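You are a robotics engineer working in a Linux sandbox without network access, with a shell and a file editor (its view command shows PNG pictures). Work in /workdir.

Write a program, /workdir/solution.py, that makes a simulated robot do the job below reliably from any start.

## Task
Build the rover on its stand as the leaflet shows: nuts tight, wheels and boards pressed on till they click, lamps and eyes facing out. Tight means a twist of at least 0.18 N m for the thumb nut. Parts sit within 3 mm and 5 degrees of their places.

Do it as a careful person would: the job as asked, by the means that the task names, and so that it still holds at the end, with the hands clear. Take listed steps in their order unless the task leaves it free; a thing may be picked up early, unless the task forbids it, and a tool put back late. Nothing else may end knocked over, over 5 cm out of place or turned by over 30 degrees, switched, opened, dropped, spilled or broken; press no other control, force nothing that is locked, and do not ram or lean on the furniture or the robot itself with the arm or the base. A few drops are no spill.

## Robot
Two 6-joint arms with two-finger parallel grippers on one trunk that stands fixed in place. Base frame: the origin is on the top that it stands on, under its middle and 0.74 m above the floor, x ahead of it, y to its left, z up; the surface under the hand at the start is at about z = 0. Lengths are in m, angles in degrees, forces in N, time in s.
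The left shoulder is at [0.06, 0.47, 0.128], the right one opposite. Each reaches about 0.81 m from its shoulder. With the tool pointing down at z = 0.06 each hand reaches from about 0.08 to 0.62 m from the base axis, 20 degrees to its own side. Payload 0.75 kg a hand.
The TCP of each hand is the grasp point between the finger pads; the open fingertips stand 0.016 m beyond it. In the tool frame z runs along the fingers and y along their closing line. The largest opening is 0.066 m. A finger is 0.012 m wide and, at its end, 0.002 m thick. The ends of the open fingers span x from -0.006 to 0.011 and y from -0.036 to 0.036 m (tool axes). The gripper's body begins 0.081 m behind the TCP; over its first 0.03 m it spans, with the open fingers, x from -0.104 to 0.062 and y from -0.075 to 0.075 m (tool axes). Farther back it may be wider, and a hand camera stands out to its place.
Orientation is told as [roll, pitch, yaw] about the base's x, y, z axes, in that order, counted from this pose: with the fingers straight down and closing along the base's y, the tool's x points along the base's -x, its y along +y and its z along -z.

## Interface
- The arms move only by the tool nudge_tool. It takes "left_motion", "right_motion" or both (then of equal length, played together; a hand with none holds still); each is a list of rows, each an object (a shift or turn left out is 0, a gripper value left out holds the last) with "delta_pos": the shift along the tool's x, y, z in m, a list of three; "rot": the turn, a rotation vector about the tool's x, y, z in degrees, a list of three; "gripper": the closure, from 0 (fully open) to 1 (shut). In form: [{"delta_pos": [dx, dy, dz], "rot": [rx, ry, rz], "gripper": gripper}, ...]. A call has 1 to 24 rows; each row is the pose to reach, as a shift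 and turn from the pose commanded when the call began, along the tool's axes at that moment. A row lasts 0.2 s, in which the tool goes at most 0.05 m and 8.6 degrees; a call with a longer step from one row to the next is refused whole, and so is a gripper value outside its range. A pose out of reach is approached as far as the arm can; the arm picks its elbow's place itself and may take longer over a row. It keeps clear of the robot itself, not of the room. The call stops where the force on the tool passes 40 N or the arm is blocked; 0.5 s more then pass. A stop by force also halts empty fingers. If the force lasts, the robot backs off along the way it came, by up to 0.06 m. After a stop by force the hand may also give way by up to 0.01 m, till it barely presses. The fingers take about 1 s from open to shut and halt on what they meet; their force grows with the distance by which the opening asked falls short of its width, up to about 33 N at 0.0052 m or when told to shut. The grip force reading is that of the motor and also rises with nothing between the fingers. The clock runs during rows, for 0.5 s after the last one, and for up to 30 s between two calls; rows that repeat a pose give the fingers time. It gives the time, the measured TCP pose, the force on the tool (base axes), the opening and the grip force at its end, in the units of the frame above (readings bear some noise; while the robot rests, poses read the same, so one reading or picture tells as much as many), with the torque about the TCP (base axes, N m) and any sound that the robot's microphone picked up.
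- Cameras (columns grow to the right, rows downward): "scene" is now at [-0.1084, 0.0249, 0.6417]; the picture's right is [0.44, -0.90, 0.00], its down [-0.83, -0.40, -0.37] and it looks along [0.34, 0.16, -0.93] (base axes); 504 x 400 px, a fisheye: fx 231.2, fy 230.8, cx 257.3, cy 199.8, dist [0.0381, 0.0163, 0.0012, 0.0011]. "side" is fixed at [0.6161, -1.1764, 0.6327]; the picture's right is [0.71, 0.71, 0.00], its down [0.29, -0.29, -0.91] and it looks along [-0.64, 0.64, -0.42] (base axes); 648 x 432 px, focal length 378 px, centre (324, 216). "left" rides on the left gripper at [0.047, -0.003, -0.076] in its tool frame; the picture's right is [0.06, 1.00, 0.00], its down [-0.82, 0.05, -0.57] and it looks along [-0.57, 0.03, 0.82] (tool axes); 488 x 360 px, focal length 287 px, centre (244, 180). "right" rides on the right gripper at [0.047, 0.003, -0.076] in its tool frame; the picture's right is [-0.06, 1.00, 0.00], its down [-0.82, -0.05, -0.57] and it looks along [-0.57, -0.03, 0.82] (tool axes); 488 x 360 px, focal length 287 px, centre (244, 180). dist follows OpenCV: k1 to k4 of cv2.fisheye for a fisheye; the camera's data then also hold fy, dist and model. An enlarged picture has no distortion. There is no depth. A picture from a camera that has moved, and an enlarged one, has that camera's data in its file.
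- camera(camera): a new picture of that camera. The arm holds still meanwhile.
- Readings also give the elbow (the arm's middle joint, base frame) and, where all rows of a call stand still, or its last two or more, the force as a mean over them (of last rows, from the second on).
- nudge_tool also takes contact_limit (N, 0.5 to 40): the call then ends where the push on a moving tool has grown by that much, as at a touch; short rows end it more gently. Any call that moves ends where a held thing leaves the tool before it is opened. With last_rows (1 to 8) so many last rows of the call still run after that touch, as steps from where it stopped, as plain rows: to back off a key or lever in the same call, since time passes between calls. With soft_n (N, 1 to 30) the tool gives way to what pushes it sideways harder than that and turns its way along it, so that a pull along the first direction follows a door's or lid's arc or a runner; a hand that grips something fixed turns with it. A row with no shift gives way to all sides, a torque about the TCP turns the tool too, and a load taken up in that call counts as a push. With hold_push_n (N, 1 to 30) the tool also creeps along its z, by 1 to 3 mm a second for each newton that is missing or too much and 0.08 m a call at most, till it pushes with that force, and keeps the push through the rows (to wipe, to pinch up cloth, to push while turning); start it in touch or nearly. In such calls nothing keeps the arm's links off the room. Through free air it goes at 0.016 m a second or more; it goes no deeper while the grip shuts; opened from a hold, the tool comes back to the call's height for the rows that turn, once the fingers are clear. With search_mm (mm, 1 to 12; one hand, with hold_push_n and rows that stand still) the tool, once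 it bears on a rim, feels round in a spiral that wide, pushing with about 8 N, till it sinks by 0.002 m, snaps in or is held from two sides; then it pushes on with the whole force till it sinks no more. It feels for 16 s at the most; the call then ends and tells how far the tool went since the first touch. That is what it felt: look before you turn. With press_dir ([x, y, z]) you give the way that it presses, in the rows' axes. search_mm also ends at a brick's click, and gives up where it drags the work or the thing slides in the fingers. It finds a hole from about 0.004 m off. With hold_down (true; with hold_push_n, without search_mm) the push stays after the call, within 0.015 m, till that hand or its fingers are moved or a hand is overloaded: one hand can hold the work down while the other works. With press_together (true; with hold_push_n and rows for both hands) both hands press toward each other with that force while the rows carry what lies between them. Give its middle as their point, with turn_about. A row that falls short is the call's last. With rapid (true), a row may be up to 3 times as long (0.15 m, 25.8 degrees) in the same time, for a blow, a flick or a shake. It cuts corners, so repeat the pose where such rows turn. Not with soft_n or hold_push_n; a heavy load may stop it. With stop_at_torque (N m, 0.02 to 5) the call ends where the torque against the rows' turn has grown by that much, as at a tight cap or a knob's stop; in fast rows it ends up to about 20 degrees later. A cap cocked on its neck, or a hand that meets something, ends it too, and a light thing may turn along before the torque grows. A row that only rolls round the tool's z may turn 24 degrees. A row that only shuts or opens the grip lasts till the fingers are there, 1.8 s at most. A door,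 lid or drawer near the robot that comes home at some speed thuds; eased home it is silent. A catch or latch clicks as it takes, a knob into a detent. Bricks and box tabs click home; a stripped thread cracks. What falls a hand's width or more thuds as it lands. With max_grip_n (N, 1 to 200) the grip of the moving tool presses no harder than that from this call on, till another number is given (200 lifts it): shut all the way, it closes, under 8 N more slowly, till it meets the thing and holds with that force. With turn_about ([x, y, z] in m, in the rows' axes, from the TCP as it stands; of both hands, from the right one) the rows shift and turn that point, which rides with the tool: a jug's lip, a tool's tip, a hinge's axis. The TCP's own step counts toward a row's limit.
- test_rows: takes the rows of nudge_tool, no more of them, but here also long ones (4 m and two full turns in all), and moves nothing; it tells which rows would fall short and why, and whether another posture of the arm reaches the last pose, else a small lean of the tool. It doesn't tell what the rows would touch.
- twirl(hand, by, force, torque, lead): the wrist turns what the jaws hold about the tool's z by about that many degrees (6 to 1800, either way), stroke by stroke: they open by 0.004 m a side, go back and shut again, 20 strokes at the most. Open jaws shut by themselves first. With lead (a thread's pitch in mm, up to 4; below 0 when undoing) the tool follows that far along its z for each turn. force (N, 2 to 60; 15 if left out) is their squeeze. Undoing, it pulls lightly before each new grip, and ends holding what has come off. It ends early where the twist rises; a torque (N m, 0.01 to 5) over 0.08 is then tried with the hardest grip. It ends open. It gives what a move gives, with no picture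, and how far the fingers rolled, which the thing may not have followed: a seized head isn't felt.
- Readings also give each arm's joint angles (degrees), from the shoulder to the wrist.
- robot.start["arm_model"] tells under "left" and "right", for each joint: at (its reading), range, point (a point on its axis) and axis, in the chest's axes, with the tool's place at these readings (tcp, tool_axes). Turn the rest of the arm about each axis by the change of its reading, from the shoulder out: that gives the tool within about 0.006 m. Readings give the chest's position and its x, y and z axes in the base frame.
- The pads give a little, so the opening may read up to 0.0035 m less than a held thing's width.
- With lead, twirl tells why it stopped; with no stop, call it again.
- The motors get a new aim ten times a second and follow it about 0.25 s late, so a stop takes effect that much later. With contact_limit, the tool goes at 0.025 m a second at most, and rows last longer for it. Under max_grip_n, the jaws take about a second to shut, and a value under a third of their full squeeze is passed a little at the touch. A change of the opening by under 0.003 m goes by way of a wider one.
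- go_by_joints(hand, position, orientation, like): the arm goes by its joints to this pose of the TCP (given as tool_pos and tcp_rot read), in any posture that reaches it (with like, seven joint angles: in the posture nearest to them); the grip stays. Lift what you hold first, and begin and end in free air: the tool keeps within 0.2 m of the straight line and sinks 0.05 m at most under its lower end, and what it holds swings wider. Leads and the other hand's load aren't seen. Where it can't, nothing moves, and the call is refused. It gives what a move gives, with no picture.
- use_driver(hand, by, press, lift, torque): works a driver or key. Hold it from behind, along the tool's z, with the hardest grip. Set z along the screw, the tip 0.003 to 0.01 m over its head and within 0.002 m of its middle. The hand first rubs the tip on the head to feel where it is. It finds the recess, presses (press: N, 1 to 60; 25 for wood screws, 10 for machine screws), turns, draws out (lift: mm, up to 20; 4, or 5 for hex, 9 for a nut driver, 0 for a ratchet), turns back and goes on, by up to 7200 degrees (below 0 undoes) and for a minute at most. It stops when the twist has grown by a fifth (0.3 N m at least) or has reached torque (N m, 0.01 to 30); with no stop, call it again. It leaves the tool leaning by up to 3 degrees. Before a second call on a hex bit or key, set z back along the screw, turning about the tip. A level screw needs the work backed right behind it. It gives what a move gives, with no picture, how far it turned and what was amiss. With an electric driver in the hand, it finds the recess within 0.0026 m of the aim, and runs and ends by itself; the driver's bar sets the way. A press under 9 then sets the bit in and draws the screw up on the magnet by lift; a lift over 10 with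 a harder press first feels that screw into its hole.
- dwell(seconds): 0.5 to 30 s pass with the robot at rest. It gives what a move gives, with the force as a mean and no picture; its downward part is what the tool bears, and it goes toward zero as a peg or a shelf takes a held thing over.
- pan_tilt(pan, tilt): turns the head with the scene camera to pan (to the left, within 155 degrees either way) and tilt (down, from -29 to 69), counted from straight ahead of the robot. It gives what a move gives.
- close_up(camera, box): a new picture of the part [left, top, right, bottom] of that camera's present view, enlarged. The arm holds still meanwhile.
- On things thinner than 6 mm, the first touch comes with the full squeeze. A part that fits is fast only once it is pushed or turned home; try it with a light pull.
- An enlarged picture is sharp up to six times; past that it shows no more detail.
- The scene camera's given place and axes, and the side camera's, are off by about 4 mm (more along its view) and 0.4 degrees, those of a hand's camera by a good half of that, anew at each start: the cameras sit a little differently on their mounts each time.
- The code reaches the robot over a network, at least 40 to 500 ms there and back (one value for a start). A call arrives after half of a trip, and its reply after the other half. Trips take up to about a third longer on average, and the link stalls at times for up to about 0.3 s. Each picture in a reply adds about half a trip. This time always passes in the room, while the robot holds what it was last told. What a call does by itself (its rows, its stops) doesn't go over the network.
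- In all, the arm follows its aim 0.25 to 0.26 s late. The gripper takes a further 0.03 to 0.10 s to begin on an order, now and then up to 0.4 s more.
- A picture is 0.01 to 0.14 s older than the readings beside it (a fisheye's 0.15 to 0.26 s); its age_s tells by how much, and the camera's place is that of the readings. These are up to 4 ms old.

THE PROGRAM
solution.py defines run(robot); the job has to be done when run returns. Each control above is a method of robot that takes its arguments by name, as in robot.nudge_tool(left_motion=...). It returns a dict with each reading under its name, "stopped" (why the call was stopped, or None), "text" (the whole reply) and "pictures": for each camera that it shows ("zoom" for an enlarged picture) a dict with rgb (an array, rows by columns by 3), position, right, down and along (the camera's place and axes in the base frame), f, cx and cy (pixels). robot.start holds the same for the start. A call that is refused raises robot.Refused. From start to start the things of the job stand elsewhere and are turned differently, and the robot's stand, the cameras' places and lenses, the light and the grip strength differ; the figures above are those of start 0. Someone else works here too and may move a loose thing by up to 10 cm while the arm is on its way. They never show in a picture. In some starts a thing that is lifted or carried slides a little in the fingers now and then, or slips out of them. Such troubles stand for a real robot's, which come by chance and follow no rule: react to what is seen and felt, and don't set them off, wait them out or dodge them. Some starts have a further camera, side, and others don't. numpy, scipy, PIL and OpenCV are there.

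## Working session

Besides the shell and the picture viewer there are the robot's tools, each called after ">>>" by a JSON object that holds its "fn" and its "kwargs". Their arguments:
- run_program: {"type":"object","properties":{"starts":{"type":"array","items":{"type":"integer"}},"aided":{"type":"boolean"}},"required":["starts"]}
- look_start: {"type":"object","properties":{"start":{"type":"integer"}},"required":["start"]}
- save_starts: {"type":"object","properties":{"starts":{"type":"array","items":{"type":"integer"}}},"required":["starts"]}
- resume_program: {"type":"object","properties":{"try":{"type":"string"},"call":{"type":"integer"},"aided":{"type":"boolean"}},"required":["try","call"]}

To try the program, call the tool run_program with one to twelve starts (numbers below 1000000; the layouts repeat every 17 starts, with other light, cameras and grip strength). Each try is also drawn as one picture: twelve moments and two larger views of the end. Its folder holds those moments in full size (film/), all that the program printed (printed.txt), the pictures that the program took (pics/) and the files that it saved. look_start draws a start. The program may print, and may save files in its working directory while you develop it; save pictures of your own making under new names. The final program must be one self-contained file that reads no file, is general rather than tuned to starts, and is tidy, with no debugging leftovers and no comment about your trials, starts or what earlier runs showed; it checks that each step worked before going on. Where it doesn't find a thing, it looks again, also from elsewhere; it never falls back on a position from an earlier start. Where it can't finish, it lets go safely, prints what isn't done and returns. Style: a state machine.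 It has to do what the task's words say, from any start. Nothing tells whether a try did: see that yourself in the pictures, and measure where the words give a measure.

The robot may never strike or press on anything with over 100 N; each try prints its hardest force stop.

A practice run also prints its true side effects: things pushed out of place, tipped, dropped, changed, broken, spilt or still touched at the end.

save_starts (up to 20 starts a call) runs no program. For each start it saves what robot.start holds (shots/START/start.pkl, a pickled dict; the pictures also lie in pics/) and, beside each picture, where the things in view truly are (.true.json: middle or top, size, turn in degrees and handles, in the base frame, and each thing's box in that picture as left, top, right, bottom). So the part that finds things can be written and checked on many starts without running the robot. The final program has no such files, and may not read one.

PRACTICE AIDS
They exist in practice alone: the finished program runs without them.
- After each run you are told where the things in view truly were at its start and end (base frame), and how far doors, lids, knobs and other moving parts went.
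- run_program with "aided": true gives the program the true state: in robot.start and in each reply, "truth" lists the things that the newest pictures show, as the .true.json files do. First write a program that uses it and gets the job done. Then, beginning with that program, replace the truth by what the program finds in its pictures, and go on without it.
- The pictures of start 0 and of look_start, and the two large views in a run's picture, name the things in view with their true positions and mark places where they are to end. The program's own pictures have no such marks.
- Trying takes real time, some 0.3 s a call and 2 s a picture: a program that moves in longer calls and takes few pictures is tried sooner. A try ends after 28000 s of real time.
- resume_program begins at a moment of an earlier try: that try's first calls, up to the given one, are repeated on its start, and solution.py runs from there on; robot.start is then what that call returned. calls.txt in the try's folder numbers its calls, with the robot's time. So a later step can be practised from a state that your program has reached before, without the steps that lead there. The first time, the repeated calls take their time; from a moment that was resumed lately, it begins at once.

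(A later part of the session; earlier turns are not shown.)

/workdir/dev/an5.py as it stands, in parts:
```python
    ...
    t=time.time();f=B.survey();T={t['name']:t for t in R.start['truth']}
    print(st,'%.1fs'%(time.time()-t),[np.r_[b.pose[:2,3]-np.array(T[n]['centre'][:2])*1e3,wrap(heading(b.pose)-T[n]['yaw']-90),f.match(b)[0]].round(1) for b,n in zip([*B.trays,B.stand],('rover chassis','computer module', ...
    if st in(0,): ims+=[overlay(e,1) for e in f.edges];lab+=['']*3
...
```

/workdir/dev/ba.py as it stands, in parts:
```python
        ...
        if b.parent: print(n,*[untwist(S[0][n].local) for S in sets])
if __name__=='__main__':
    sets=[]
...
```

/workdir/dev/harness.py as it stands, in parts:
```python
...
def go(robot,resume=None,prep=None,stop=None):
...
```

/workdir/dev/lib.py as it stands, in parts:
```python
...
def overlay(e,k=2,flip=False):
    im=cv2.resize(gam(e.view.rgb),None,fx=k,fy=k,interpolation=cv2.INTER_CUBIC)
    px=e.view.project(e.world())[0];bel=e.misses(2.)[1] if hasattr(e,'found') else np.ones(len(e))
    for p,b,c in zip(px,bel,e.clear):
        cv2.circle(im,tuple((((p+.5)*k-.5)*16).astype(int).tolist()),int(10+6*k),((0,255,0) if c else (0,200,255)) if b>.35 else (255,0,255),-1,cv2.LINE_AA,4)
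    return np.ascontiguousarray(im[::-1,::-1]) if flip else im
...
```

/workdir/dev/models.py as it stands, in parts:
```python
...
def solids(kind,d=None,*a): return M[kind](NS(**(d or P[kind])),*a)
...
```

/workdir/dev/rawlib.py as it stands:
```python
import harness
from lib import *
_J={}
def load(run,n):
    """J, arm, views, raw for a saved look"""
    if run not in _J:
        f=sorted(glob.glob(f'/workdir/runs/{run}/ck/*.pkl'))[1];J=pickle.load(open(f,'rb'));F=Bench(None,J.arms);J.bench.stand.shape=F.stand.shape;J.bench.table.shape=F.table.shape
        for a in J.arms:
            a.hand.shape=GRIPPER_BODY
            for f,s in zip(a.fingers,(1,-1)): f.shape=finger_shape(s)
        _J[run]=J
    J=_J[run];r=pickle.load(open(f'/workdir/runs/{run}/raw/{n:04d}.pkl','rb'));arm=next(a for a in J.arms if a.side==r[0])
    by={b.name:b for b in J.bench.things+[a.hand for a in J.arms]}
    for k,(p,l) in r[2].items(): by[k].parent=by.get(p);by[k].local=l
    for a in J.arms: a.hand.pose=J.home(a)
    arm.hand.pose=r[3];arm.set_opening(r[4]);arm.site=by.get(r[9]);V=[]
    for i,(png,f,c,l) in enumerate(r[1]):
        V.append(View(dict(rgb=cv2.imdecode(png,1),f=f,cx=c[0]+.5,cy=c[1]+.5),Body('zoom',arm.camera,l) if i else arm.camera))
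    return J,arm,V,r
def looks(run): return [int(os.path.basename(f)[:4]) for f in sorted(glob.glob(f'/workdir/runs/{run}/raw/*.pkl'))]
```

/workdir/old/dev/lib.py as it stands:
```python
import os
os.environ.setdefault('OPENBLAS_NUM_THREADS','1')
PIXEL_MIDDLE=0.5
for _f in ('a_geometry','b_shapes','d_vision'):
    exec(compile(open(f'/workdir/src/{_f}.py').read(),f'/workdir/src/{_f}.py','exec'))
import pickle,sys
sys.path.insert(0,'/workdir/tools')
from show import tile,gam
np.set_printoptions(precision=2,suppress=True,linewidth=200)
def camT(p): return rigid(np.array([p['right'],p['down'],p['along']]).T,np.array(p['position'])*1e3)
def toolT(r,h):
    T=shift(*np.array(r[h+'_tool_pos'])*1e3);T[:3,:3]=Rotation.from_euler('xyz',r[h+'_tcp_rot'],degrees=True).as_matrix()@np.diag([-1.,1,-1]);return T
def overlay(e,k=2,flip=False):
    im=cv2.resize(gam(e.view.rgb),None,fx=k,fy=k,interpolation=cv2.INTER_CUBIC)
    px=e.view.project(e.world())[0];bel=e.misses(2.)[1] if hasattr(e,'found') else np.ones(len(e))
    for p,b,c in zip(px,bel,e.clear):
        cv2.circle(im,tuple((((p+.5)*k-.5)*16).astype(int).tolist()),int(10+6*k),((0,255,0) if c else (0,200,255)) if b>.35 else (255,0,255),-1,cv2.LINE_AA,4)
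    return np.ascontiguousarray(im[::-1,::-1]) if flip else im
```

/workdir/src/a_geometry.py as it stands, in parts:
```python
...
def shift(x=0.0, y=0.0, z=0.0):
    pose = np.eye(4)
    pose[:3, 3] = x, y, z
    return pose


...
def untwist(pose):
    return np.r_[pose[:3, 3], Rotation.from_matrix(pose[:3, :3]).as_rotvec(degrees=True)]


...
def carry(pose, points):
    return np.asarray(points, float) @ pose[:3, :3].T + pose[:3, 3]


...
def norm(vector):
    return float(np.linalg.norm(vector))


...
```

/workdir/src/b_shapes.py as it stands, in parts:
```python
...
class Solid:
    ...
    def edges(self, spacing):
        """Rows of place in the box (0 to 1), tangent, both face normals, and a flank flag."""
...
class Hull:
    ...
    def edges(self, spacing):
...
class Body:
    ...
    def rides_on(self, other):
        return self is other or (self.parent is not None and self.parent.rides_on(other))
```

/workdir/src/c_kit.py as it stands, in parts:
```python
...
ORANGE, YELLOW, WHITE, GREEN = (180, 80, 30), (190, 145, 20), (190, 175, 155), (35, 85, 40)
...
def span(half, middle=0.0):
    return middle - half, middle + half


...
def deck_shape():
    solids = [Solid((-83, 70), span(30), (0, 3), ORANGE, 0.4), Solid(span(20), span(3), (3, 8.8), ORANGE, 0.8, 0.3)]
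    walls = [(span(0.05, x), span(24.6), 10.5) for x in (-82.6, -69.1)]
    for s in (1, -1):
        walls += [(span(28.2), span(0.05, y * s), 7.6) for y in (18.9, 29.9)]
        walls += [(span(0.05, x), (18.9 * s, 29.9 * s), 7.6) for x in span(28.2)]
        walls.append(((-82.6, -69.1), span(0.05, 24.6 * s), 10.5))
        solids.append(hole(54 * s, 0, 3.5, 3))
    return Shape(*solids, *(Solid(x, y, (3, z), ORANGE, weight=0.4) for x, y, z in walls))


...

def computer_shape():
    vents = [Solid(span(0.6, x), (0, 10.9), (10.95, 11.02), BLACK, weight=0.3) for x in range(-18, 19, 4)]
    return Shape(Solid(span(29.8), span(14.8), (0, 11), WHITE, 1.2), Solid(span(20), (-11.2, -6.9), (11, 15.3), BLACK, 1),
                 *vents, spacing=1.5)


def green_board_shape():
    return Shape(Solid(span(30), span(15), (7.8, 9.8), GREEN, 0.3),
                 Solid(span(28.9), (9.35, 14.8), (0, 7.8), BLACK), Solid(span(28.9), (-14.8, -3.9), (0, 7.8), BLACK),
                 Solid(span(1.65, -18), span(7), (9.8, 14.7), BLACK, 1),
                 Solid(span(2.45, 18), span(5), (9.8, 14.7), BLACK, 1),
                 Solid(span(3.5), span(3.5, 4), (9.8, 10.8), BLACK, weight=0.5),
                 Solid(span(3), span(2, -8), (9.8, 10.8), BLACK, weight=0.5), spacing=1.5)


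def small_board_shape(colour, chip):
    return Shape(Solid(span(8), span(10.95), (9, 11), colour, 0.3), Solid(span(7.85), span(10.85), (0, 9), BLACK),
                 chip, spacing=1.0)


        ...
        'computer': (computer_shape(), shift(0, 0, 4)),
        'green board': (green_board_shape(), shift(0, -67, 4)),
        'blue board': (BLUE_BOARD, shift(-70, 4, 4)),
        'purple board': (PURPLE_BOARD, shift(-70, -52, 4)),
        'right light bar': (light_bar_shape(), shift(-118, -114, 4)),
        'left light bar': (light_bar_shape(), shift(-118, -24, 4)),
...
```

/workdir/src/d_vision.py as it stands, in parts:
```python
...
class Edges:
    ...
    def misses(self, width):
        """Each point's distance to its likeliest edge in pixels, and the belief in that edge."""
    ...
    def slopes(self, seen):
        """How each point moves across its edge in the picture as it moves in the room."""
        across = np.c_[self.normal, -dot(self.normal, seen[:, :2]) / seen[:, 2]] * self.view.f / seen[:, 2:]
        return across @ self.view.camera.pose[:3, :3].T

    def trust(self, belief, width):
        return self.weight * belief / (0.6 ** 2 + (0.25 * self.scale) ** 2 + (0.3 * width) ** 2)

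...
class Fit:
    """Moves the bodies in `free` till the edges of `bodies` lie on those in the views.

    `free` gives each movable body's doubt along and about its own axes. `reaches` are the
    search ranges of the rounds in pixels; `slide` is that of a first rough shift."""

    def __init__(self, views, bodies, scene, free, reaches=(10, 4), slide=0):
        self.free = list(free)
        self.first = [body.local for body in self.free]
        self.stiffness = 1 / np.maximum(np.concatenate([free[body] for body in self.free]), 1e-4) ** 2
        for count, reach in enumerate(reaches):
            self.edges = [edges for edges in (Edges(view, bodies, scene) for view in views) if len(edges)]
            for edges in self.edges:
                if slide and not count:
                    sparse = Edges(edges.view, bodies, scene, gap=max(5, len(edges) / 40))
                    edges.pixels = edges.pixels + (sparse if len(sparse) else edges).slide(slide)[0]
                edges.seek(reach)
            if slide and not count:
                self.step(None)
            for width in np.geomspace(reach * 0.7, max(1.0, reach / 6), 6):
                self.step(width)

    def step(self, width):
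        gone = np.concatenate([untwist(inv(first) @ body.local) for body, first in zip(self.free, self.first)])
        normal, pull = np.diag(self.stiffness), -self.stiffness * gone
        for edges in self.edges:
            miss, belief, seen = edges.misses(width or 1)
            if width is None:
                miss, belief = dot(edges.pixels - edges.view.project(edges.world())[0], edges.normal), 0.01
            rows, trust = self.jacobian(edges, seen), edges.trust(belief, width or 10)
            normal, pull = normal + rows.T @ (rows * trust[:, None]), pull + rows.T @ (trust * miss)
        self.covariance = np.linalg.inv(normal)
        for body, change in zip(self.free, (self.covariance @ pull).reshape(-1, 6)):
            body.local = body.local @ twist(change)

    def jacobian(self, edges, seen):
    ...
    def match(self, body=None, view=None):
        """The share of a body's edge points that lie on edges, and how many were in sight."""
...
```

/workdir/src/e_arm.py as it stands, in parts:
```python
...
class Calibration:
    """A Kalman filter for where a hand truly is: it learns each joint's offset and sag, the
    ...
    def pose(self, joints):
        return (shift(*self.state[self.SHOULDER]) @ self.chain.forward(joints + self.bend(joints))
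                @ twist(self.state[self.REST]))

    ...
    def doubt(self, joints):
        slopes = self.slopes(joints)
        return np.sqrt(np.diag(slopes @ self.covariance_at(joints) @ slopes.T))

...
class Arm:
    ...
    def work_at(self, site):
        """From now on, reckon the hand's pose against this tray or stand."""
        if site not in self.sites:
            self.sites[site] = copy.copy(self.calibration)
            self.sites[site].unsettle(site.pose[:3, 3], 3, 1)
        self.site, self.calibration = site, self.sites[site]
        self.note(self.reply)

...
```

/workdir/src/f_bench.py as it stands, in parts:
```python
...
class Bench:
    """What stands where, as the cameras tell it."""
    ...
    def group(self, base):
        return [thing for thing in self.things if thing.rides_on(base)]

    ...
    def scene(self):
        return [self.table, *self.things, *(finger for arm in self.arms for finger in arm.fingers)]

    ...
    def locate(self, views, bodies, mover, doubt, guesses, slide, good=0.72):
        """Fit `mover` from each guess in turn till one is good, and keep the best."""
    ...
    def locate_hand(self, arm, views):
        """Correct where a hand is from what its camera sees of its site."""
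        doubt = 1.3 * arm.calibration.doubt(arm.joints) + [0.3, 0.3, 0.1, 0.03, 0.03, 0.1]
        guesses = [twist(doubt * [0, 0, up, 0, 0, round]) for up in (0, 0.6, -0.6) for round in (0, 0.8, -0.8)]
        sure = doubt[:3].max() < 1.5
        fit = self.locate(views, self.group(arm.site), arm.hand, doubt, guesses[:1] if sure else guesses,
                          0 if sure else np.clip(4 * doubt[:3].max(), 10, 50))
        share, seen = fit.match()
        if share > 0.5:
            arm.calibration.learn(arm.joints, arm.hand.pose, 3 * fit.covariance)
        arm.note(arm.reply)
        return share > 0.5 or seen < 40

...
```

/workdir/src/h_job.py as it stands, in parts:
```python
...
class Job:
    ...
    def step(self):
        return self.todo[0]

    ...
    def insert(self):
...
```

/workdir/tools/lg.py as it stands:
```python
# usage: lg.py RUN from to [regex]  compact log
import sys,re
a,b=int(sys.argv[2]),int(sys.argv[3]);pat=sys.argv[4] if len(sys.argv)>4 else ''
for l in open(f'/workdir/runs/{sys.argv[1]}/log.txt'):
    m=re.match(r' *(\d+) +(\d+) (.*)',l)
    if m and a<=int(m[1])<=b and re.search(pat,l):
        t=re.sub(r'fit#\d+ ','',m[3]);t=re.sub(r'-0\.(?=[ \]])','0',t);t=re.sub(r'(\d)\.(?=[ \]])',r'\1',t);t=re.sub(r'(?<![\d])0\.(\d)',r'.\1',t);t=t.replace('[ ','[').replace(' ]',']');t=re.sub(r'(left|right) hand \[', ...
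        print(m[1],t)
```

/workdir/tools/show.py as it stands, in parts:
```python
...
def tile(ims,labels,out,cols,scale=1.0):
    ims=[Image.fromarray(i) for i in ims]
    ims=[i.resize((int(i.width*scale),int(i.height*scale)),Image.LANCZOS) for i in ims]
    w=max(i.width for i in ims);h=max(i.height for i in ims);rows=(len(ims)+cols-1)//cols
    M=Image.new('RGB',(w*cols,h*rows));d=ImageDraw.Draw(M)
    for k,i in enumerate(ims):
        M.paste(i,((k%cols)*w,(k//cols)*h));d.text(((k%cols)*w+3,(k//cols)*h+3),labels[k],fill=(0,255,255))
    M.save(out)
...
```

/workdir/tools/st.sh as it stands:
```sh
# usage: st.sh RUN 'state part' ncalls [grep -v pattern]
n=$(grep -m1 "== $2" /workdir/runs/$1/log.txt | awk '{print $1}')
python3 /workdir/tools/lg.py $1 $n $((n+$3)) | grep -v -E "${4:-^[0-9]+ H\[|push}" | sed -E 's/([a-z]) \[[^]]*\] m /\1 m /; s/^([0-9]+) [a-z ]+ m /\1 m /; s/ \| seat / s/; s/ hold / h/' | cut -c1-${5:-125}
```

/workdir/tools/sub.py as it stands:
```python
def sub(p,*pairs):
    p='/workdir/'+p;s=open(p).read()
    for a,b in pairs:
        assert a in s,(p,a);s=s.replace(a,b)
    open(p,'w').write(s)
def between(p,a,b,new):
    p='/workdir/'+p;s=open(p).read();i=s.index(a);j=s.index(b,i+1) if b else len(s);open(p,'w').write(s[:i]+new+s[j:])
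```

View /workdir/tmp/a.png

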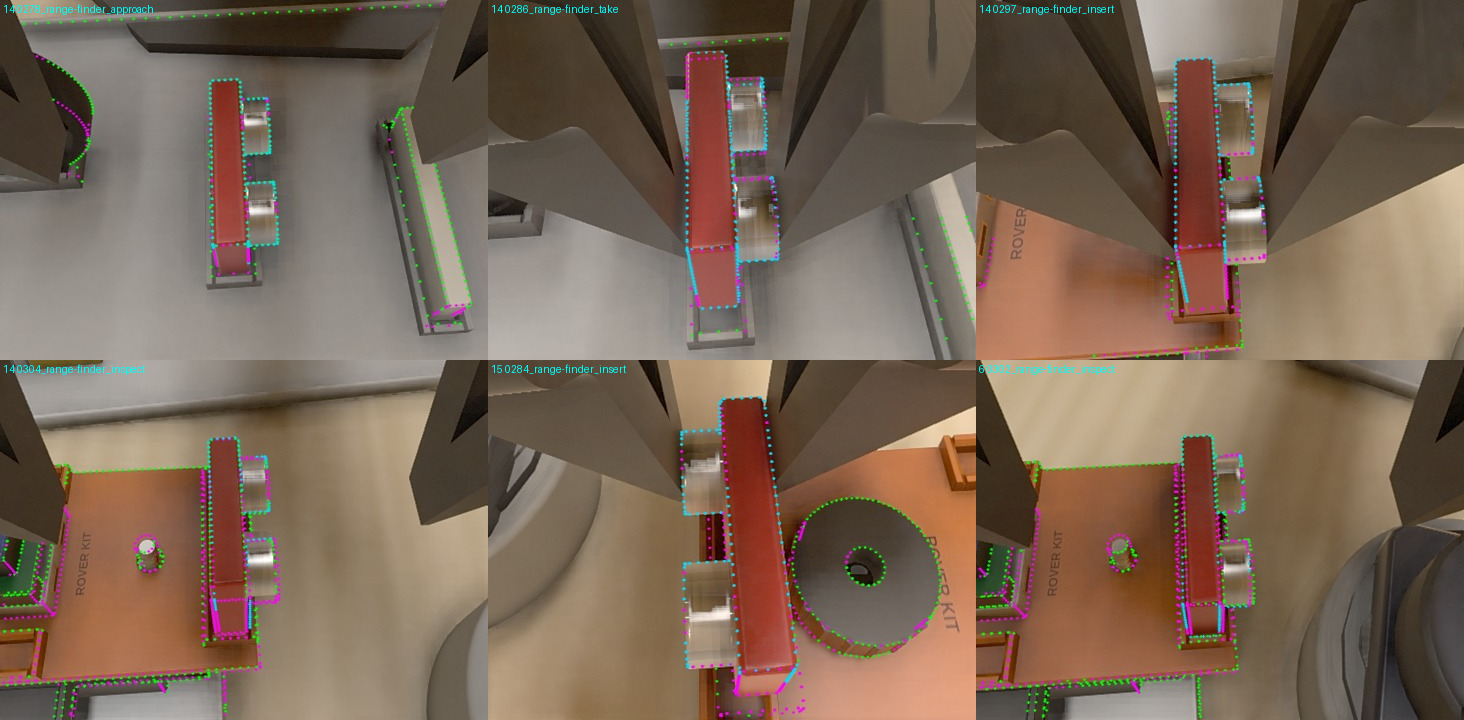

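```bash
cd /workdir && cat > dev/an11.py <<'E'
from rawlib import *
ims=[]
for run,n in [x.split(':') for x in sys.argv[1:]]:
    J,arm,V,r=load(run,int(n));p=J.bench.parts[r[7]];h=arm.hand.pose
    f=J.bench.locate(V,J.bench.group(arm.site),arm.hand,np.array([5,5,5,1,1,1]),[shift(z=z) for z in (0,3,-3)],20,1.)
    print(run,n,r[6],'hand',h[:3,3],untwist(inv(h)@arm.hand.pose),np.round(f.match(),2),f.doubt(arm.hand),'prior',r[5])
    ims.append(overlay(f.edges[0],1,True))
tile(ims,sys.argv[1:],'/workdir/tmp/a.png',3,1)
E
cd dev; python3 an11.py 018_start14:{278,280,292} 018_start15:{246,248,259}
```

```text
018_start14 278 approach hand [  74.57 -306.2    61.9 ] [ 0.2   0.25  0.04 -0.11  1.26  0.02] [  0.9  330.59] [0.15 0.11 0.15 0.14 0.16 0.08] prior [2.39 2.57 1.27 0.4  0.44 0.25]
018_start14 280 take hand [  74.95 -306.06   36.57] [-0.47 -0.18  0.2   0.37 -0.02  0.1 ] [ 0.91 88.89] [0.27 0.11 0.38 0.36 0.3  0.22] prior [0.61 0.57 0.61 0.22 0.25 0.18]
018_start14 292 insert hand [120.65 -30.06  97.47] [ 2.46  0.17 -4.55  0.5   2.29  0.25] [  0.69 270.89] [0.17 0.14 0.35 0.18 0.15 0.12] prior [0.44 0.4  0.47 0.26 0.29 0.16]
018_start15 246 approach hand [  73.94 -298.02   61.73] [0.29 0.62 1.17 0.17 0.34 0.09] [  0.85 787.41] [0.04 0.07 0.09 0.07 0.04 0.03] prior [3.03 3.07 1.55 0.43 0.49 0.27]
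018_start15 248 take hand [  73.08 -297.86   36.42] [-0.24  0.45 -0.69  0.14 -0.01  0.06] [  0.85 281.96] [0.06 0.07 0.12 0.14 0.06 0.04] prior [0.76 0.56 0.69 0.15 0.15 0.15]
018_start15 259 insert hand [ 96.75 -39.93  96.72] [ 0.52 -0.3  -0.93  0.47  0.32 -0.64] [  0.85 164.62] [0.18 0.14 0.37 0.6  0.58 0.34] prior [0.45 0.44 0.56 0.38 0.41 0.22]
```

View /workdir/tmp/a.png

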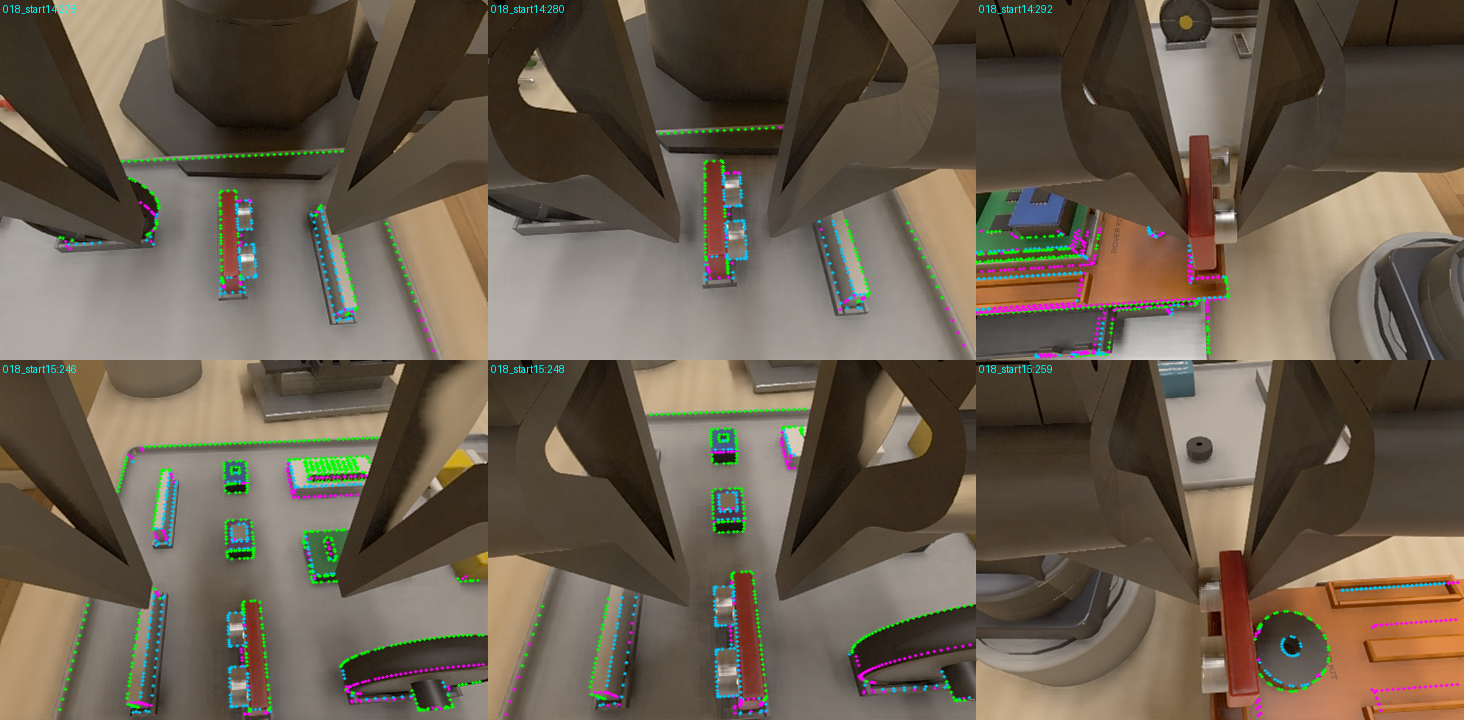

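```bash
cd /workdir && python3 tools/lg.py 018_start14 268 304 'hand' | cut -c1-80; cat > dev/an11.py <<'E'
from rawlib import *
ims=[]
for run,n in [x.split(':') for x in sys.argv[1:]]:
    J,arm,V,r=load(run,int(n));p=J.bench.parts[r[7]];h=arm.hand.pose;R=[]
    for z in (-4,0,4):
      for x in (-3,0,3):
        arm.hand.pose=h@shift(x,0,z);f=Fit(V,J.bench.group(arm.site),J.bench.scene(),{arm.hand:np.array([5,5,5,1,1,1])},(8,5,3));R.append((f.match()[0],arm.hand.pose,f));print(x,z,untwist(inv(h)@arm.hand.pose).round(1),np.round(f.match(),2))
    m,arm.hand.pose,f=max(R,key=lambda r:r[0]);print(r[5])
    ims+=[overlay(e,1.5,True) for e in f.edges]
tile(ims,['']*9,'/workdir/tmp/a.png',2,1)
E
cd dev; python3 an11.py 018_start14:289
```

```text
278 H[.2 .3 0 -.1 1.2 0] m .90/330 
280 H[-.3 -.2 -.1 .2 -.1 .2] m .92/107 
286 H[-.6 -.4 -.4 .1 .1 -.3] m .85/46 
289 H[.8 1.2 -2 0 -.8 -.1] m .70/401 
292 H[1.2 .4 -1 .3 .7 .4] m .70/276 
297 H[.6 -.3 2.3 .7 2.5 .1] m .64/269 
304 H[-1.9 .3 -.8 -.6 -1.3 -.2] m .68/735 
-3 -4 [-4.9  0.4 -2.7  0.4 -0.7 -2. ] [  0.34 368.71]
0 -4 [ 0.6  1.5 -0.8 -0.9 -0.6 -0.3] [  0.66 402.79]
3 -4 [ 0.8  1.5 -1.5 -0.6 -0.6 -0.1] [  0.69 405.61]
-3 0 [ 0.2  0.5  1.2 -0.9  2.8 -0.9] [  0.6  370.41]
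0 0 [ 0.8  1.4 -1.6 -0.4 -0.6 -0.1] [  0.69 406.71]
3 0 [ 4.5  1.1 -2.   0.3  0.7 -0.3] [  0.52 400.98]
-3 4 [ 1.   1.2 -2.1  0.2 -0.4  0. ] [  0.69 399.35]
0 4 [ 0.8  1.3 -1.8 -0.1 -0.7 -0.1] [  0.69 400.41]
3 4 [ 4.5  1.  -2.   0.4  0.8 -0.3] [  0.52 402.97]
[2.59 2.58 0.92 0.47 0.49 0.24]
```

View /workdir/tmp/a.png

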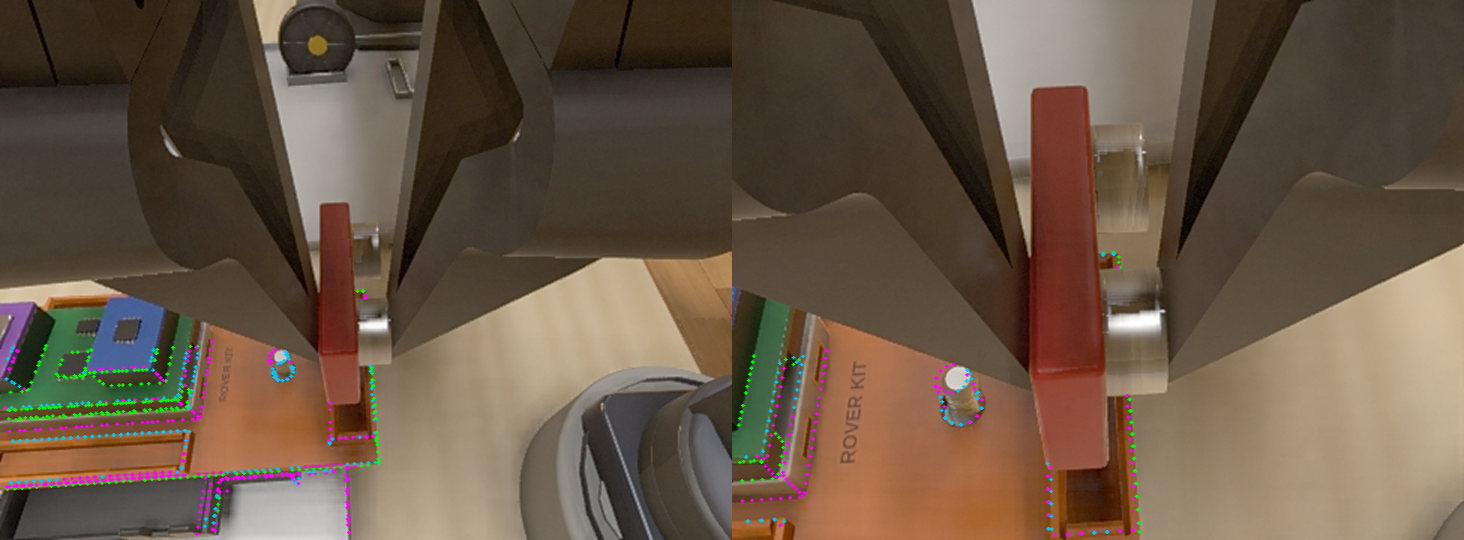

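```bash
cd /workdir
cat > dev/replay.py <<'E'
# replays the hand estimation over saved looks; compares held part with truth
from rawlib import *
import lib
TN={'chassis':'rover chassis','deck':'rover deck','battery':'battery pack','range finder':'range finder','computer':'computer module','green board':'driver shield'}
def tname(p): return TN.get(p) or {'motor':'drive motor','wheel':'drive wheel','spacer':'deck spacer','nut':'thumb nut','bar':'light bar'}.get(p.split()[-1])
def mid(b): return carry(b.pose,(b.shape.lo+b.shape.hi)/2)
def tru(r,b):
    c=[np.array(t['centre'])*1e3 for t in r[8] or [] if t['name']==tname(b.name)]
    c=min(c,key=lambda c:norm(c-mid(b))) if c else None
    return c if c is not None and norm(c-mid(b))<15 else None
def replay(run,last=9999):
    out=[];first=True
    for n in looks(run):
        if n>last: break
        J,arm,V,r=load(run,n)
        if first:
            for a in J.arms: a.calibration=Calibration(a.chain,a.joints);a.sites={}
            first=False
        if not r[9]: continue
        site=arm.site;arm.joints=r[10];op=r[4]
        arm.note=lambda reply,arm=arm:setattr(arm.hand,'pose',arm.calibration.pose(arm.joints))
        arm.work_at(site);h=arm.hand.pose;ok=J.bench.locate_hand(arm,V)
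        e=[np.nan]*3;p=J.bench.parts.get(r[7])
        if p and p.parent is arm.hand and site is J.bench.stand and p.name!='chassis':
            ch=J.bench.parts['deck' if J.bench.parts['deck'].rides_on(site) else 'chassis'];a,b=tru(r,p),tru(r,ch)
            if a is not None and b is not None: e=((mid(p)-a)-(mid(ch)-b)*[1,1,0])@site.pose[:3,:3]
        out.append((run,n,r[6],r[7],ok,untwist(inv(h)@arm.hand.pose),np.array(e)))
    return out
def report(O,detail=False):
    E=np.array([o[6] for o in O]);P=np.array([o[3].split()[-1] if o[3] else '' for o in O]);k=np.isfinite(E[:,0])
    med={p:np.median(E[k&(P==p)],0) for p in set(P[k])};D=np.array([e-med[p]*[1,1,0] for e,p in zip(E[k],P[k])])
    I=np.array([o[5] for o in O if o[2] in('insert','press')])
    print('n',k.sum(),'rms',np.sqrt((D**2).mean(0)),'max',np.abs(D).max(0),'innov',I.std(0),'lost',sum(not o[4] for o in O))
    if detail:
        for p in med: print(' ',p,med[p],E[k&(P==p)].std(0))
RUNS=[('017_start5',612),('017_start6',9999),('017_start8',9999),('018_start6',9999),('018_start12',9999),('018_start14',9999)]
if __name__=='__main__':
    from multiprocessing import Pool
    for code in sys.argv[1:]:
        exec(code,lib.__dict__);t=time.time()
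        with Pool(2) as P: O=sum(P.starmap(replay,RUNS,1),[])
        print(code,round(time.time()-t));report(O,code=='0' or 'detail' in code);pickle.dump(O,open('/workdir/tmp/O.pkl','wb'))
E
python3 - <<'E'
import sys;sys.path.insert(0,'tools')
from sub import *
sub('src/d_vision.py',("""        for edges in self.edges:
            miss, belief, seen = edges.misses(width or 1)""","""        worth = 1 / (1 + sum(edges.weight.sum() for edges in self.edges) / self.MOST_POINTS)
        for edges in self.edges:
            miss, belief, seen = edges.misses(width or 1)"""),("edges.trust(belief, width or 10)","edges.trust(belief, width or 10, worth)"),
("""    def trust(self, belief, width):
        return self.weight * belief / (0.6 ** 2 + (0.25 * self.scale) ** 2 + (0.3 * width) ** 2)""","""    def trust(self, belief, width, worth):
        return self.weight * belief / ((0.6 ** 2 + (0.25 * self.scale) ** 2) / worth + (0.3 * width) ** 2)"""),
('''first rough shift."""
''','''first rough shift."""

    MOST_POINTS = 1e9  # points on one edge share their errors, so many are worth no more than this
'''))
sub('src/f_bench.py',("3 * fit.covariance","INFL * fit.covariance"),("FLAT = ","INFL = 3\nFLAT = "))
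E
cd dev; python3 replay.py 0 'Fit.MOST_POINTS=40;INFL=2;"detail"'
```

```text
0 28
n 207 rms [0.56 0.87 1.15] max [1.5  4.74 7.61] innov [0.32 0.3  0.29 0.09 0.14 0.09] lost 3
  motor [-0.45  0.04  0.05] [0.41 0.47 0.4 ]
  nut [-0.37 -0.17 -0.67] [0.83 0.57 0.47]
  wheel [-0.17 -0.02 -0.35] [0.53 1.38 0.72]
  computer [-1.    0.3  -0.23] [0.66 0.49 0.4 ]
  deck [-0.3  -0.38  0.6 ] [0.55 0.59 0.41]
  battery [-0.38 -0.1  -0.37] [0.39 0.37 0.4 ]
  finder [-0.57 -2.38 -3.47] [0.26 1.38 2.25]
  spacer [-0.2   0.02  0.31] [0.56 0.54 0.54]
Fit.MOST_POINTS=40;INFL=2;"detail" 27
n 207 rms [0.56 0.85 1.11] max [1.85 4.82 7.2 ] innov [0.23 0.25 0.18 0.04 0.05 0.05] lost 4
  motor [-0.44  0.03  0.1 ] [0.4  0.48 0.41]
  nut [-0.46  0.05 -0.68] [0.76 0.44 0.55]
  wheel [-0.23 -0.05 -0.2 ] [0.53 1.38 0.71]
  computer [-0.68  0.39 -0.28] [0.49 0.52 0.38]
  deck [-0.28 -0.23  0.62] [0.55 0.51 0.39]
  battery [-0.33 -0.05 -0.37] [0.43 0.33 0.41]
  finder [-0.37 -2.46 -3.83] [0.39 1.44 2.18]
  spacer [-0.21  0.01  0.28] [0.63 0.48 0.54]
```

```bash
cd /workdir/dev && cat > an12.py <<'E'
import pickle,numpy as np,sys
np.set_printoptions(precision=1,suppress=True)
for o in pickle.load(open('/workdir/tmp/O.pkl','rb')):
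    if not o[4] or np.abs(np.nan_to_num(o[6])).max()>1.9 or np.abs(o[5][:3]).max()>2.5 and o[2]!='acquaint': print(o[0][2]+o[0][8:],*o[1:5],o[5],o[6])
E
python3 an12.py | sed 's/  */ /g'
```

```text
7t5 187 insert left wheel False [0. 0. 0. 0. 0. 0.] [ 0. -4.6 0.6]
7t5 202 insert left wheel False [0. 0. 0. 0. 0. 0.] [-0.2 -4.9 0. ]
7t5 221 insert left wheel False [0. 0. 0. 0. 0. 0.] [-0.7 -4.2 -0.6]
7t6 151 insert right wheel True [-0.2 -0.2 -0.2 0.1 -0. 0. ] [ 0.8 -2. -0.5]
7t6 188 insert left wheel True [-1.5 0.7 -0.4 0.1 0. 0. ] [-0.2 -1.5 -1.9]
7t6 214 approach rear spacer True [-0.2 2.6 0.6 0. -0. 0. ] [nan nan nan]
7t8 189 insert left wheel True [-0.3 0.7 -0.3 0.1 0. -0. ] [-1.5 -2.3 0. ]
7t8 227 bring rear spacer True [ 1.5 2.9 -0.7 0.1 -0.2 -0. ] [-2.1 -0.3 2.1]
8t6 49 approach rear spacer True [ 0.2 3.2 0.8 0.1 -0. 0.1] [nan nan nan]
8t6 285 bring range finder True [ 1.2 0.6 -0.8 -0.3 -0.4 0.1] [-0.4 -2.7 -6.6]
8t6 288 insert range finder True [ 0.3 0.1 -0.3 0.2 0.1 -0. ] [-0.2 -2.4 -7.2]
8t6 292 insert range finder True [0.1 0.5 0.6 0.2 0.4 0.1] [ 0.5 -2.7 -3.7]
8t6 295 insert range finder True [-0.1 -0. 0.3 0.1 0.2 0.2] [ 0.3 -3.2 -4.2]
8t12 279 bring range finder True [-1.9 2.7 -0.2 -0.1 0.1 0. ] [-0.8 0.6 -1.1]
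8t14 54 approach rear spacer True [ 1.6 4.5 -0.4 0.1 0.1 0.1] [nan nan nan]
8t14 292 insert range finder True [ 0.4 0.3 -0.2 -0.2 -0. 0. ] [-0.1 -2.9 -4.1]
8t14 297 insert range finder False [0. 0. 0. 0. 0. 0.] [-0.4 -2.5 -4. ]
```

```bash
cd /workdir && python3 - <<'E'
import sys;sys.path.insert(0,'tools')
from sub import *
sub('src/d_vision.py',("MOST_POINTS = 1e9","MOST_POINTS = 50"))
sub('src/f_bench.py',("INFL * fit.covariance","2 * fit.covariance"),("INFL = 3\n",""))
E
cat > dev/ba2.py <<'E'
# bundle-adjusts every solid's lo/hi over replayed looks; prints the significant changes
from replay import *
def key(b): return b.name if 'board' in b.name or 'tray' in b.name or 'motor' in b.name else b.name.split()[-1]
B0=Bench(None,[]);OFF={};N=0;SHP={}
for b in B0.things:
    if key(b) not in OFF: OFF[key(b)]=N;N+=6*len(b.shape.solids);SHP[key(b)]=b.shape
def acc(run,last):
    H=np.zeros((N,N));g=np.zeros(N);first=True;seen={};M=np.zeros((N//6,2))
    for n in looks(run):
        if n>last: break
        J,arm,V,r=load(run,n)
        if first:
            for a in J.arms: a.calibration=Calibration(a.chain,a.joints);a.sites={}
            first=False
        if not r[9]: continue
        site=arm.site;arm.joints=r[10]
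        arm.note=lambda reply,arm=arm:setattr(arm.hand,'pose',arm.calibration.pose(arm.joints))
        arm.work_at(site);ok=J.bench.locate_hand(arm,V);p=J.bench.parts.get(r[7])
        if p and p.parent is arm.hand: p.local=seen.setdefault(r[7],p.local)
        seen[r[6],r[7]]=seen.get((r[6],r[7]),0)+1
        if not ok or seen[r[6],r[7]]>(2 if r[6]=='take' else 1) or r[6] in('press','screw','tighten'): continue
        G=J.bench.group(site);free={arm.hand:[.5,.5,.4,.15,.15,.2]}
        for b in G:
            if b is not site: free[b]=[.4,.4,.1,.1,.1,.7]
        if p and p.parent is arm.hand: G=G+[p];free[p]=np.ravel([[.7,.4,.5],[.3,.7,.5]]@p.local[:3,:3]**2)
        f=Fit(V,G,J.bench.scene(),free,(6,4));A=[];Bm=[];w=[];y=[]
        for e in f.edges:
            miss,bel,sn=e.misses(2.5);sl=e.slopes(sn);S=np.zeros((len(e),N))
            for i in range(len(e)):
                b=G[e.body[i]];o=b.shape.owner[e.index[i]];s=b.shape.solids[o];pl=np.clip((e.points[i]-s.lo)/(s.hi-s.lo),0,1) if b.shape.flank[e.index[i]] else b.shape.place[e.index[i]];l=sl[i]@b.pose[:3,:3];c=OFF[key(b)]+6*o
                S[i,c:c+6]=np.r_[l*(1-pl),l*pl];M[c//6]+=e.weight[i]*np.array([min(1,2*bel[i]),1])
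            A.append(f.jacobian(e,sn));Bm.append(S);w.append(e.trust(bel,1,.1));y.append(miss)
        if not A: continue
        A,S,w,y=np.vstack(A),np.vstack(Bm),np.concatenate(w),np.concatenate(y)
        gone=np.concatenate([untwist(inv(a)@b.local) for b,a in zip(f.free,f.first)])
        AA=np.linalg.inv(A.T@(A*w[:,None])+np.diag(f.stiffness));AS=A.T@(S*w[:,None])
        H+=S.T@(S*w[:,None])-AS.T@AA@AS;g+=S.T@(w*y)-AS.T@AA@(A.T@(w*y)-f.stiffness*gone)
    return H,g,M
if __name__=='__main__':
    from multiprocessing import Pool
    R=[(x.split(':')[0],int((x+':9999').split(':')[1])) for x in sys.argv[2:]] or RUNS
    with Pool(2) as P: O=P.starmap(acc,R,1)
    H,g,M=(sum(o[i] for o in O) for i in range(3));C=np.linalg.inv(H+np.eye(N)/.4**2);d=C@g;sd=np.sqrt(np.diag(C))
    for k,sh in SHP.items():
        if not re.search(sys.argv[1],k): continue
        for i,s in enumerate(sh.solids):
            c=OFF[k]+6*i;v=np.r_[s.lo,s.hi];m=M[c//6]
            if m[1]>20 and (np.abs(d[c:c+6]).max()>.33 or m[0]/m[1]<.5): print(k,i,' '.join('%s %.1f%s..%.1f%s'%('xyz'[a],v[a],'%+.1f'%d[c+a] if abs(d[c+a])>.15 else '',v[a+3],'%+.1f'%d[c+a+3] if abs(d[c+a+3])>.15 else '') for a in range(3)),'m%.2f/%d'%(m[0]/m[1],m[1]))
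E
cd dev; time python3 ba2.py .
```

```text
frame tray 3 x -198.1+0.4..-195.1 y -147.3..57.1 z 0.0+0.3..12.0+0.9 m0.73/567
electronics tray 1 x -142.5..132.2 y -183.0-0.5..-180.0 z 0.0..12.0+0.2 m0.58/237
chassis 4 x -24.6..42.3 y 18.1..18.2 z 3.0..10.3+0.4 m0.74/686
chassis 5 x -26.7..-24.6 y 18.2..43.0-0.2 z 3.0-0.3..12.3 m0.78/982
chassis 11 x 51.1-0.2..56.9-0.3 y -2.9..2.9 z 3.0-0.3..51.0 m0.91/2471
chassis 15 x -26.7..-24.6 y -43.0+0.2..-18.2 z 3.0-0.6..12.3 m0.87/1149
chassis 20 x -23.0..-0.8 y -18.2..-18.1 z 10.3..18.2+0.5 m0.61/491
deck 4 x -82.6..-82.5 y -24.6..24.6 z 3.0..10.5-0.4 m0.85/266
deck 5 x -69.1..-69.0-0.2 y -24.6..24.6 z 3.0..10.5-0.6 m0.57/240
spacer 0 x -8.0..8.0 y -8.0..8.0 z 0.0+0.5..34.0 m0.91/12258
right motor 1 x -23.6..-18.4 y -21.1..-9.4 z 8.6+1.0..13.8 m0.85/1126
left motor 0 x -31.9..5.0+0.2 y -9.4..9.4 z 0.0+0.5..22.0 m0.88/7674
left motor 1 x -23.6..-18.4 y 9.4..21.1+0.2 z 8.6+0.9..13.8 m0.90/1344
green board 0 x -30.0..30.0 y -15.0..15.0 z 7.8+0.6..9.8 m0.79/10719
green board 1 x -28.9..28.9 y 9.3..14.8 z 0.0-0.3..7.8+0.3 m0.79/1406
green board 3 x -19.6..-16.4 y -7.0..7.0 z 9.8-0.2..14.7-0.4 m0.80/2357
green board 5 x -3.5-0.4..3.5+0.4 y 0.5..7.5 z 9.8+0.2..10.8 m0.78/1147
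green board 6 x -3.0..3.0 y -10.0..-6.0 z 9.8+0.4..10.8 m0.87/858
blue board 0 x -8.0..8.0 y -10.9..10.9 z 9.0+0.5..11.0 m0.90/2558
real	0m51.293s
user	1m33.573s
sys	0m0.813s
```

```bash
cd /workdir && python3 - <<'E'
import sys;sys.path.insert(0,'tools')
from sub import *
sub('src/c_kit.py',("span(15), (7.8, 9.8), GREEN","span(15), (8.3, 9.8), GREEN"),("(9.35, 14.8), (0, 7.8)","(9.35, 14.8), (0, 8.3)"),("(-14.8, -3.9), (0, 7.8)","(-14.8, -3.9), (0, 8.3)"),
("span(10.95), (9, 11)","span(10.95), (9.5, 11)"),("span(10.85), (0, 9)","span(10.85), (0, 9.5)"),("span(24.6), 10.5)","span(24.6), 10.1)"),("24.6 * s), 10.5)","24.6 * s), 10.1)"),("span(3.5), span(3.5, 4)","span(3.9), span(3.5, 4)"))
E
ls runs/018_start12/ov | grep finder | cut -c1-4,18- | tr '\n' ' '; cd dev; python3 an10.py 018_start14:286 018_start6:280 018_start15:253
```

```text
0268_approach.jpg 0269_approach.jpg 0271_take.jpg 0275_take.jpg 0276_take.jpg 0278_bring.jpg 0279_bring.jpg 0281_insert.jpg 0282_insert.jpg 0285_insert.jpg 0286_insert.jpg 0292_inspect.jpg 0293_inspect.jpg 
```

View /workdir/tmp/a.png

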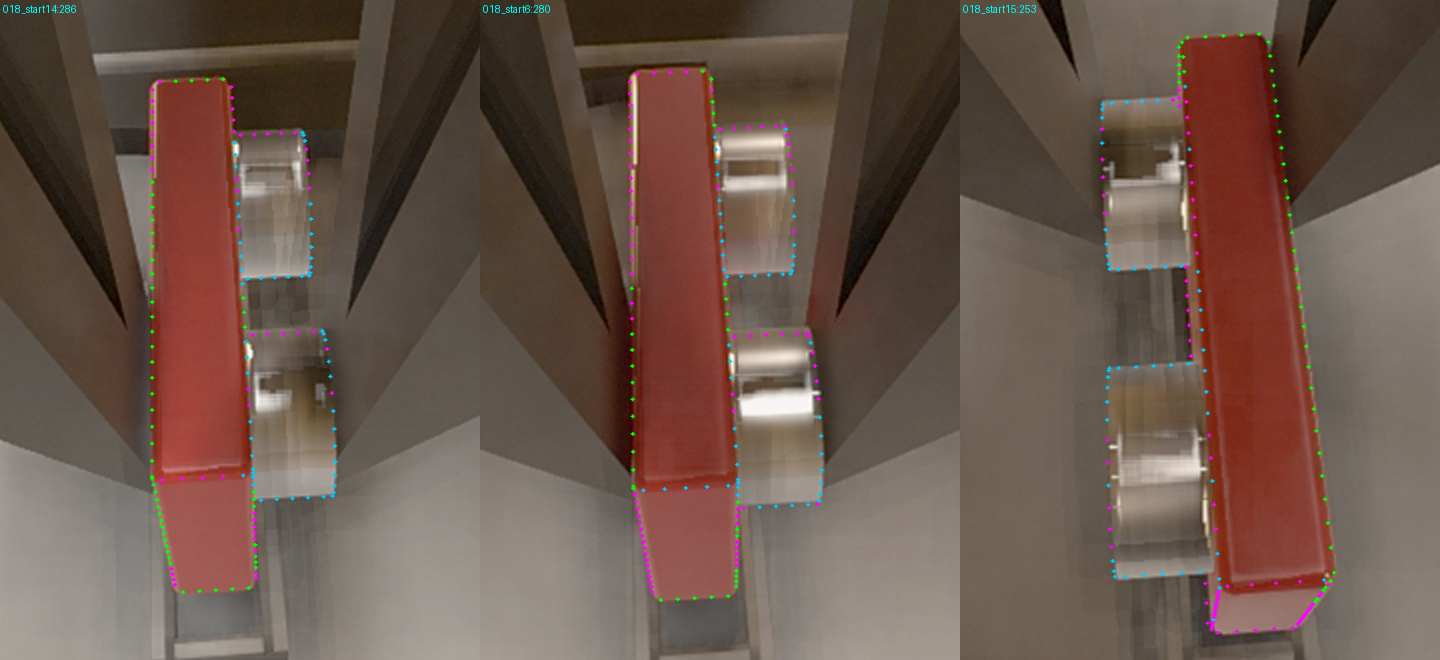

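```bash
cd /workdir && cat > solution.py <<'E'
import sys,os
sys.path.insert(0,'/workdir/dev')
import harness
def run(robot): harness.go(robot,resume='/workdir/runs/017_start6/ck/0594.pkl',stop=lambda J:J.todo and 'bar' in J.step.part)
E
ls runs/017_start6/ck/0594.pkl
```

```text
runs/017_start6/ck/0594.pkl
```

>>> {"fn": "resume_program", "kwargs": {"try": "017_start6", "call": 594, "aided": true}}

```text
start 6: the program ran to its end; ended at 793 s after 87 calls; force stops 0; side effects: none; picture: runs/019_start6/film.png
truly, at the start (base frame, m): build stand middle [0.159, 0.02, 0.02], turned -71.0 degrees; rover chassis middle [0.193, 0.276, 0.04], turned -88.0 degrees; battery pack middle [0.049, 0.287, 0.019], turned -88.0 degrees; rover deck middle [0.195, 0.173, 0.019], turned -88.0 degrees; range finder middle [0.057, -0.309, 0.018], turned -99.0 degrees; drive motor middle [0.222, -0.283, 0.015], turned -9.0 degrees; deck spacer middle [0.028, 0.209, 0.021], turned -88.0 degrees; light bar middle [0.026, -0.202, 0.013], turned 171.0 degrees; drive motor middle [0.232, -0.222, 0.015], turned -9.0 degrees; deck spacer middle [0.03, 0.157, 0.021], turned -88.0 degrees; light bar middle [0.011, -0.291, 0.013], turned 171.0 degrees; drive wheel middle [0.121, -0.336, 0.034], turned -9.0 degrees; drive wheel middle [0.209, -0.352, 0.034], turned -9.0 degrees; thumb nut middle [0.076, 0.21, 0.011], turned -88.0 degrees; thumb nut middle [0.078, 0.159, 0.011], turned -88.0 degrees; computer module middle [0.146, -0.198, 0.012], turned -99.0 degrees
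truly, at the end (base frame, m): build stand middle [0.159, 0.02, 0.02], turned -71.0 degrees; rover chassis middle [0.162, 0.021, 0.049], turned -71.0 degrees; battery pack middle [0.159, 0.02, 0.049], turned -71.0 degrees; rover deck middle [0.152, 0.018, 0.073], turned -71.0 degrees; range finder middle [0.057, -0.309, 0.018], turned -99.0 degrees; drive motor middle [0.156, 0.058, 0.045], turned 18.0 degrees; deck spacer middle [0.108, 0.003, 0.051], turned -70.0 degrees; light bar middle [0.026, -0.203, 0.013], turned 171.0 degrees; drive motor middle [0.179, -0.011, 0.045], turned 19.0 degrees; deck spacer middle [0.209, 0.038, 0.051], turned -72.0 degrees; light bar middle [0.011, -0.291, 0.013], turned 171.0 degrees; drive wheel middle [0.13, 0.067, 0.045], turned 18.0 degrees; drive wheel middle [0.165, -0.034, 0.045], turned 19.0 degrees; thumb nut middle [0.108, 0.003, 0.079], turned -84.0 degrees; thumb nut middle [0.21, 0.038, 0.079], turned -105.0 degrees; computer module middle [0.158, 0.021, 0.08], turned -71.0 degrees
FAILED choose left light bar SystemError('stop')
real 141 left 3
```

```bash
cd /workdir; sh tools/st.sh 019_start6 'release green' 90 | grep -E "heard|==|z[78]|z9[0-3]" | cut -c1-80 | tr '\n' ';'
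```

```text
594 == release green board ;598 == inspect green board ;601 == tamp green board ;606 mv z90 [.2 -.2 2.9 .1 -.1 .2] F [2 4 13];613 mv z84 [.9 .6 8.9 .5 -.4 -.1] F [0 0 16];616 == inspect green board ;619 == choose purple board ;621 == approach purple board yaw -9>19 tilt 0 w 21.7 final True;624 == take purple board ;627 mv z7 [-.4 .6 .6 .1 -.1 .1] F [0 1 4];631 == bring purple board ;634 == insert purple board ;638 >> nudge_tool heard: snap;638 mv z91 [.2 -.1 4.2 .4 -.2 .1] F [2 11 6];640 == press purple board ;640 == release purple board ;644 == inspect purple board ;647 == choose blue board ;649 == approach blue board yaw -9>19 tilt 0 w 21.7 final True;652 == take blue board ;655 mv z7 [.8 .2 1 -.2 .1 0] F [0 -1 4];659 == bring blue board ;662 == insert blue board ;669 >> nudge_tool heard: snap;669 mv z92 [-.4 .6 5.5 -.1 0 .1] F [0 2 14];671 == press blue board ;671 == release blue board ;675 == inspect blue board ;678 == choose left light bar ;
```

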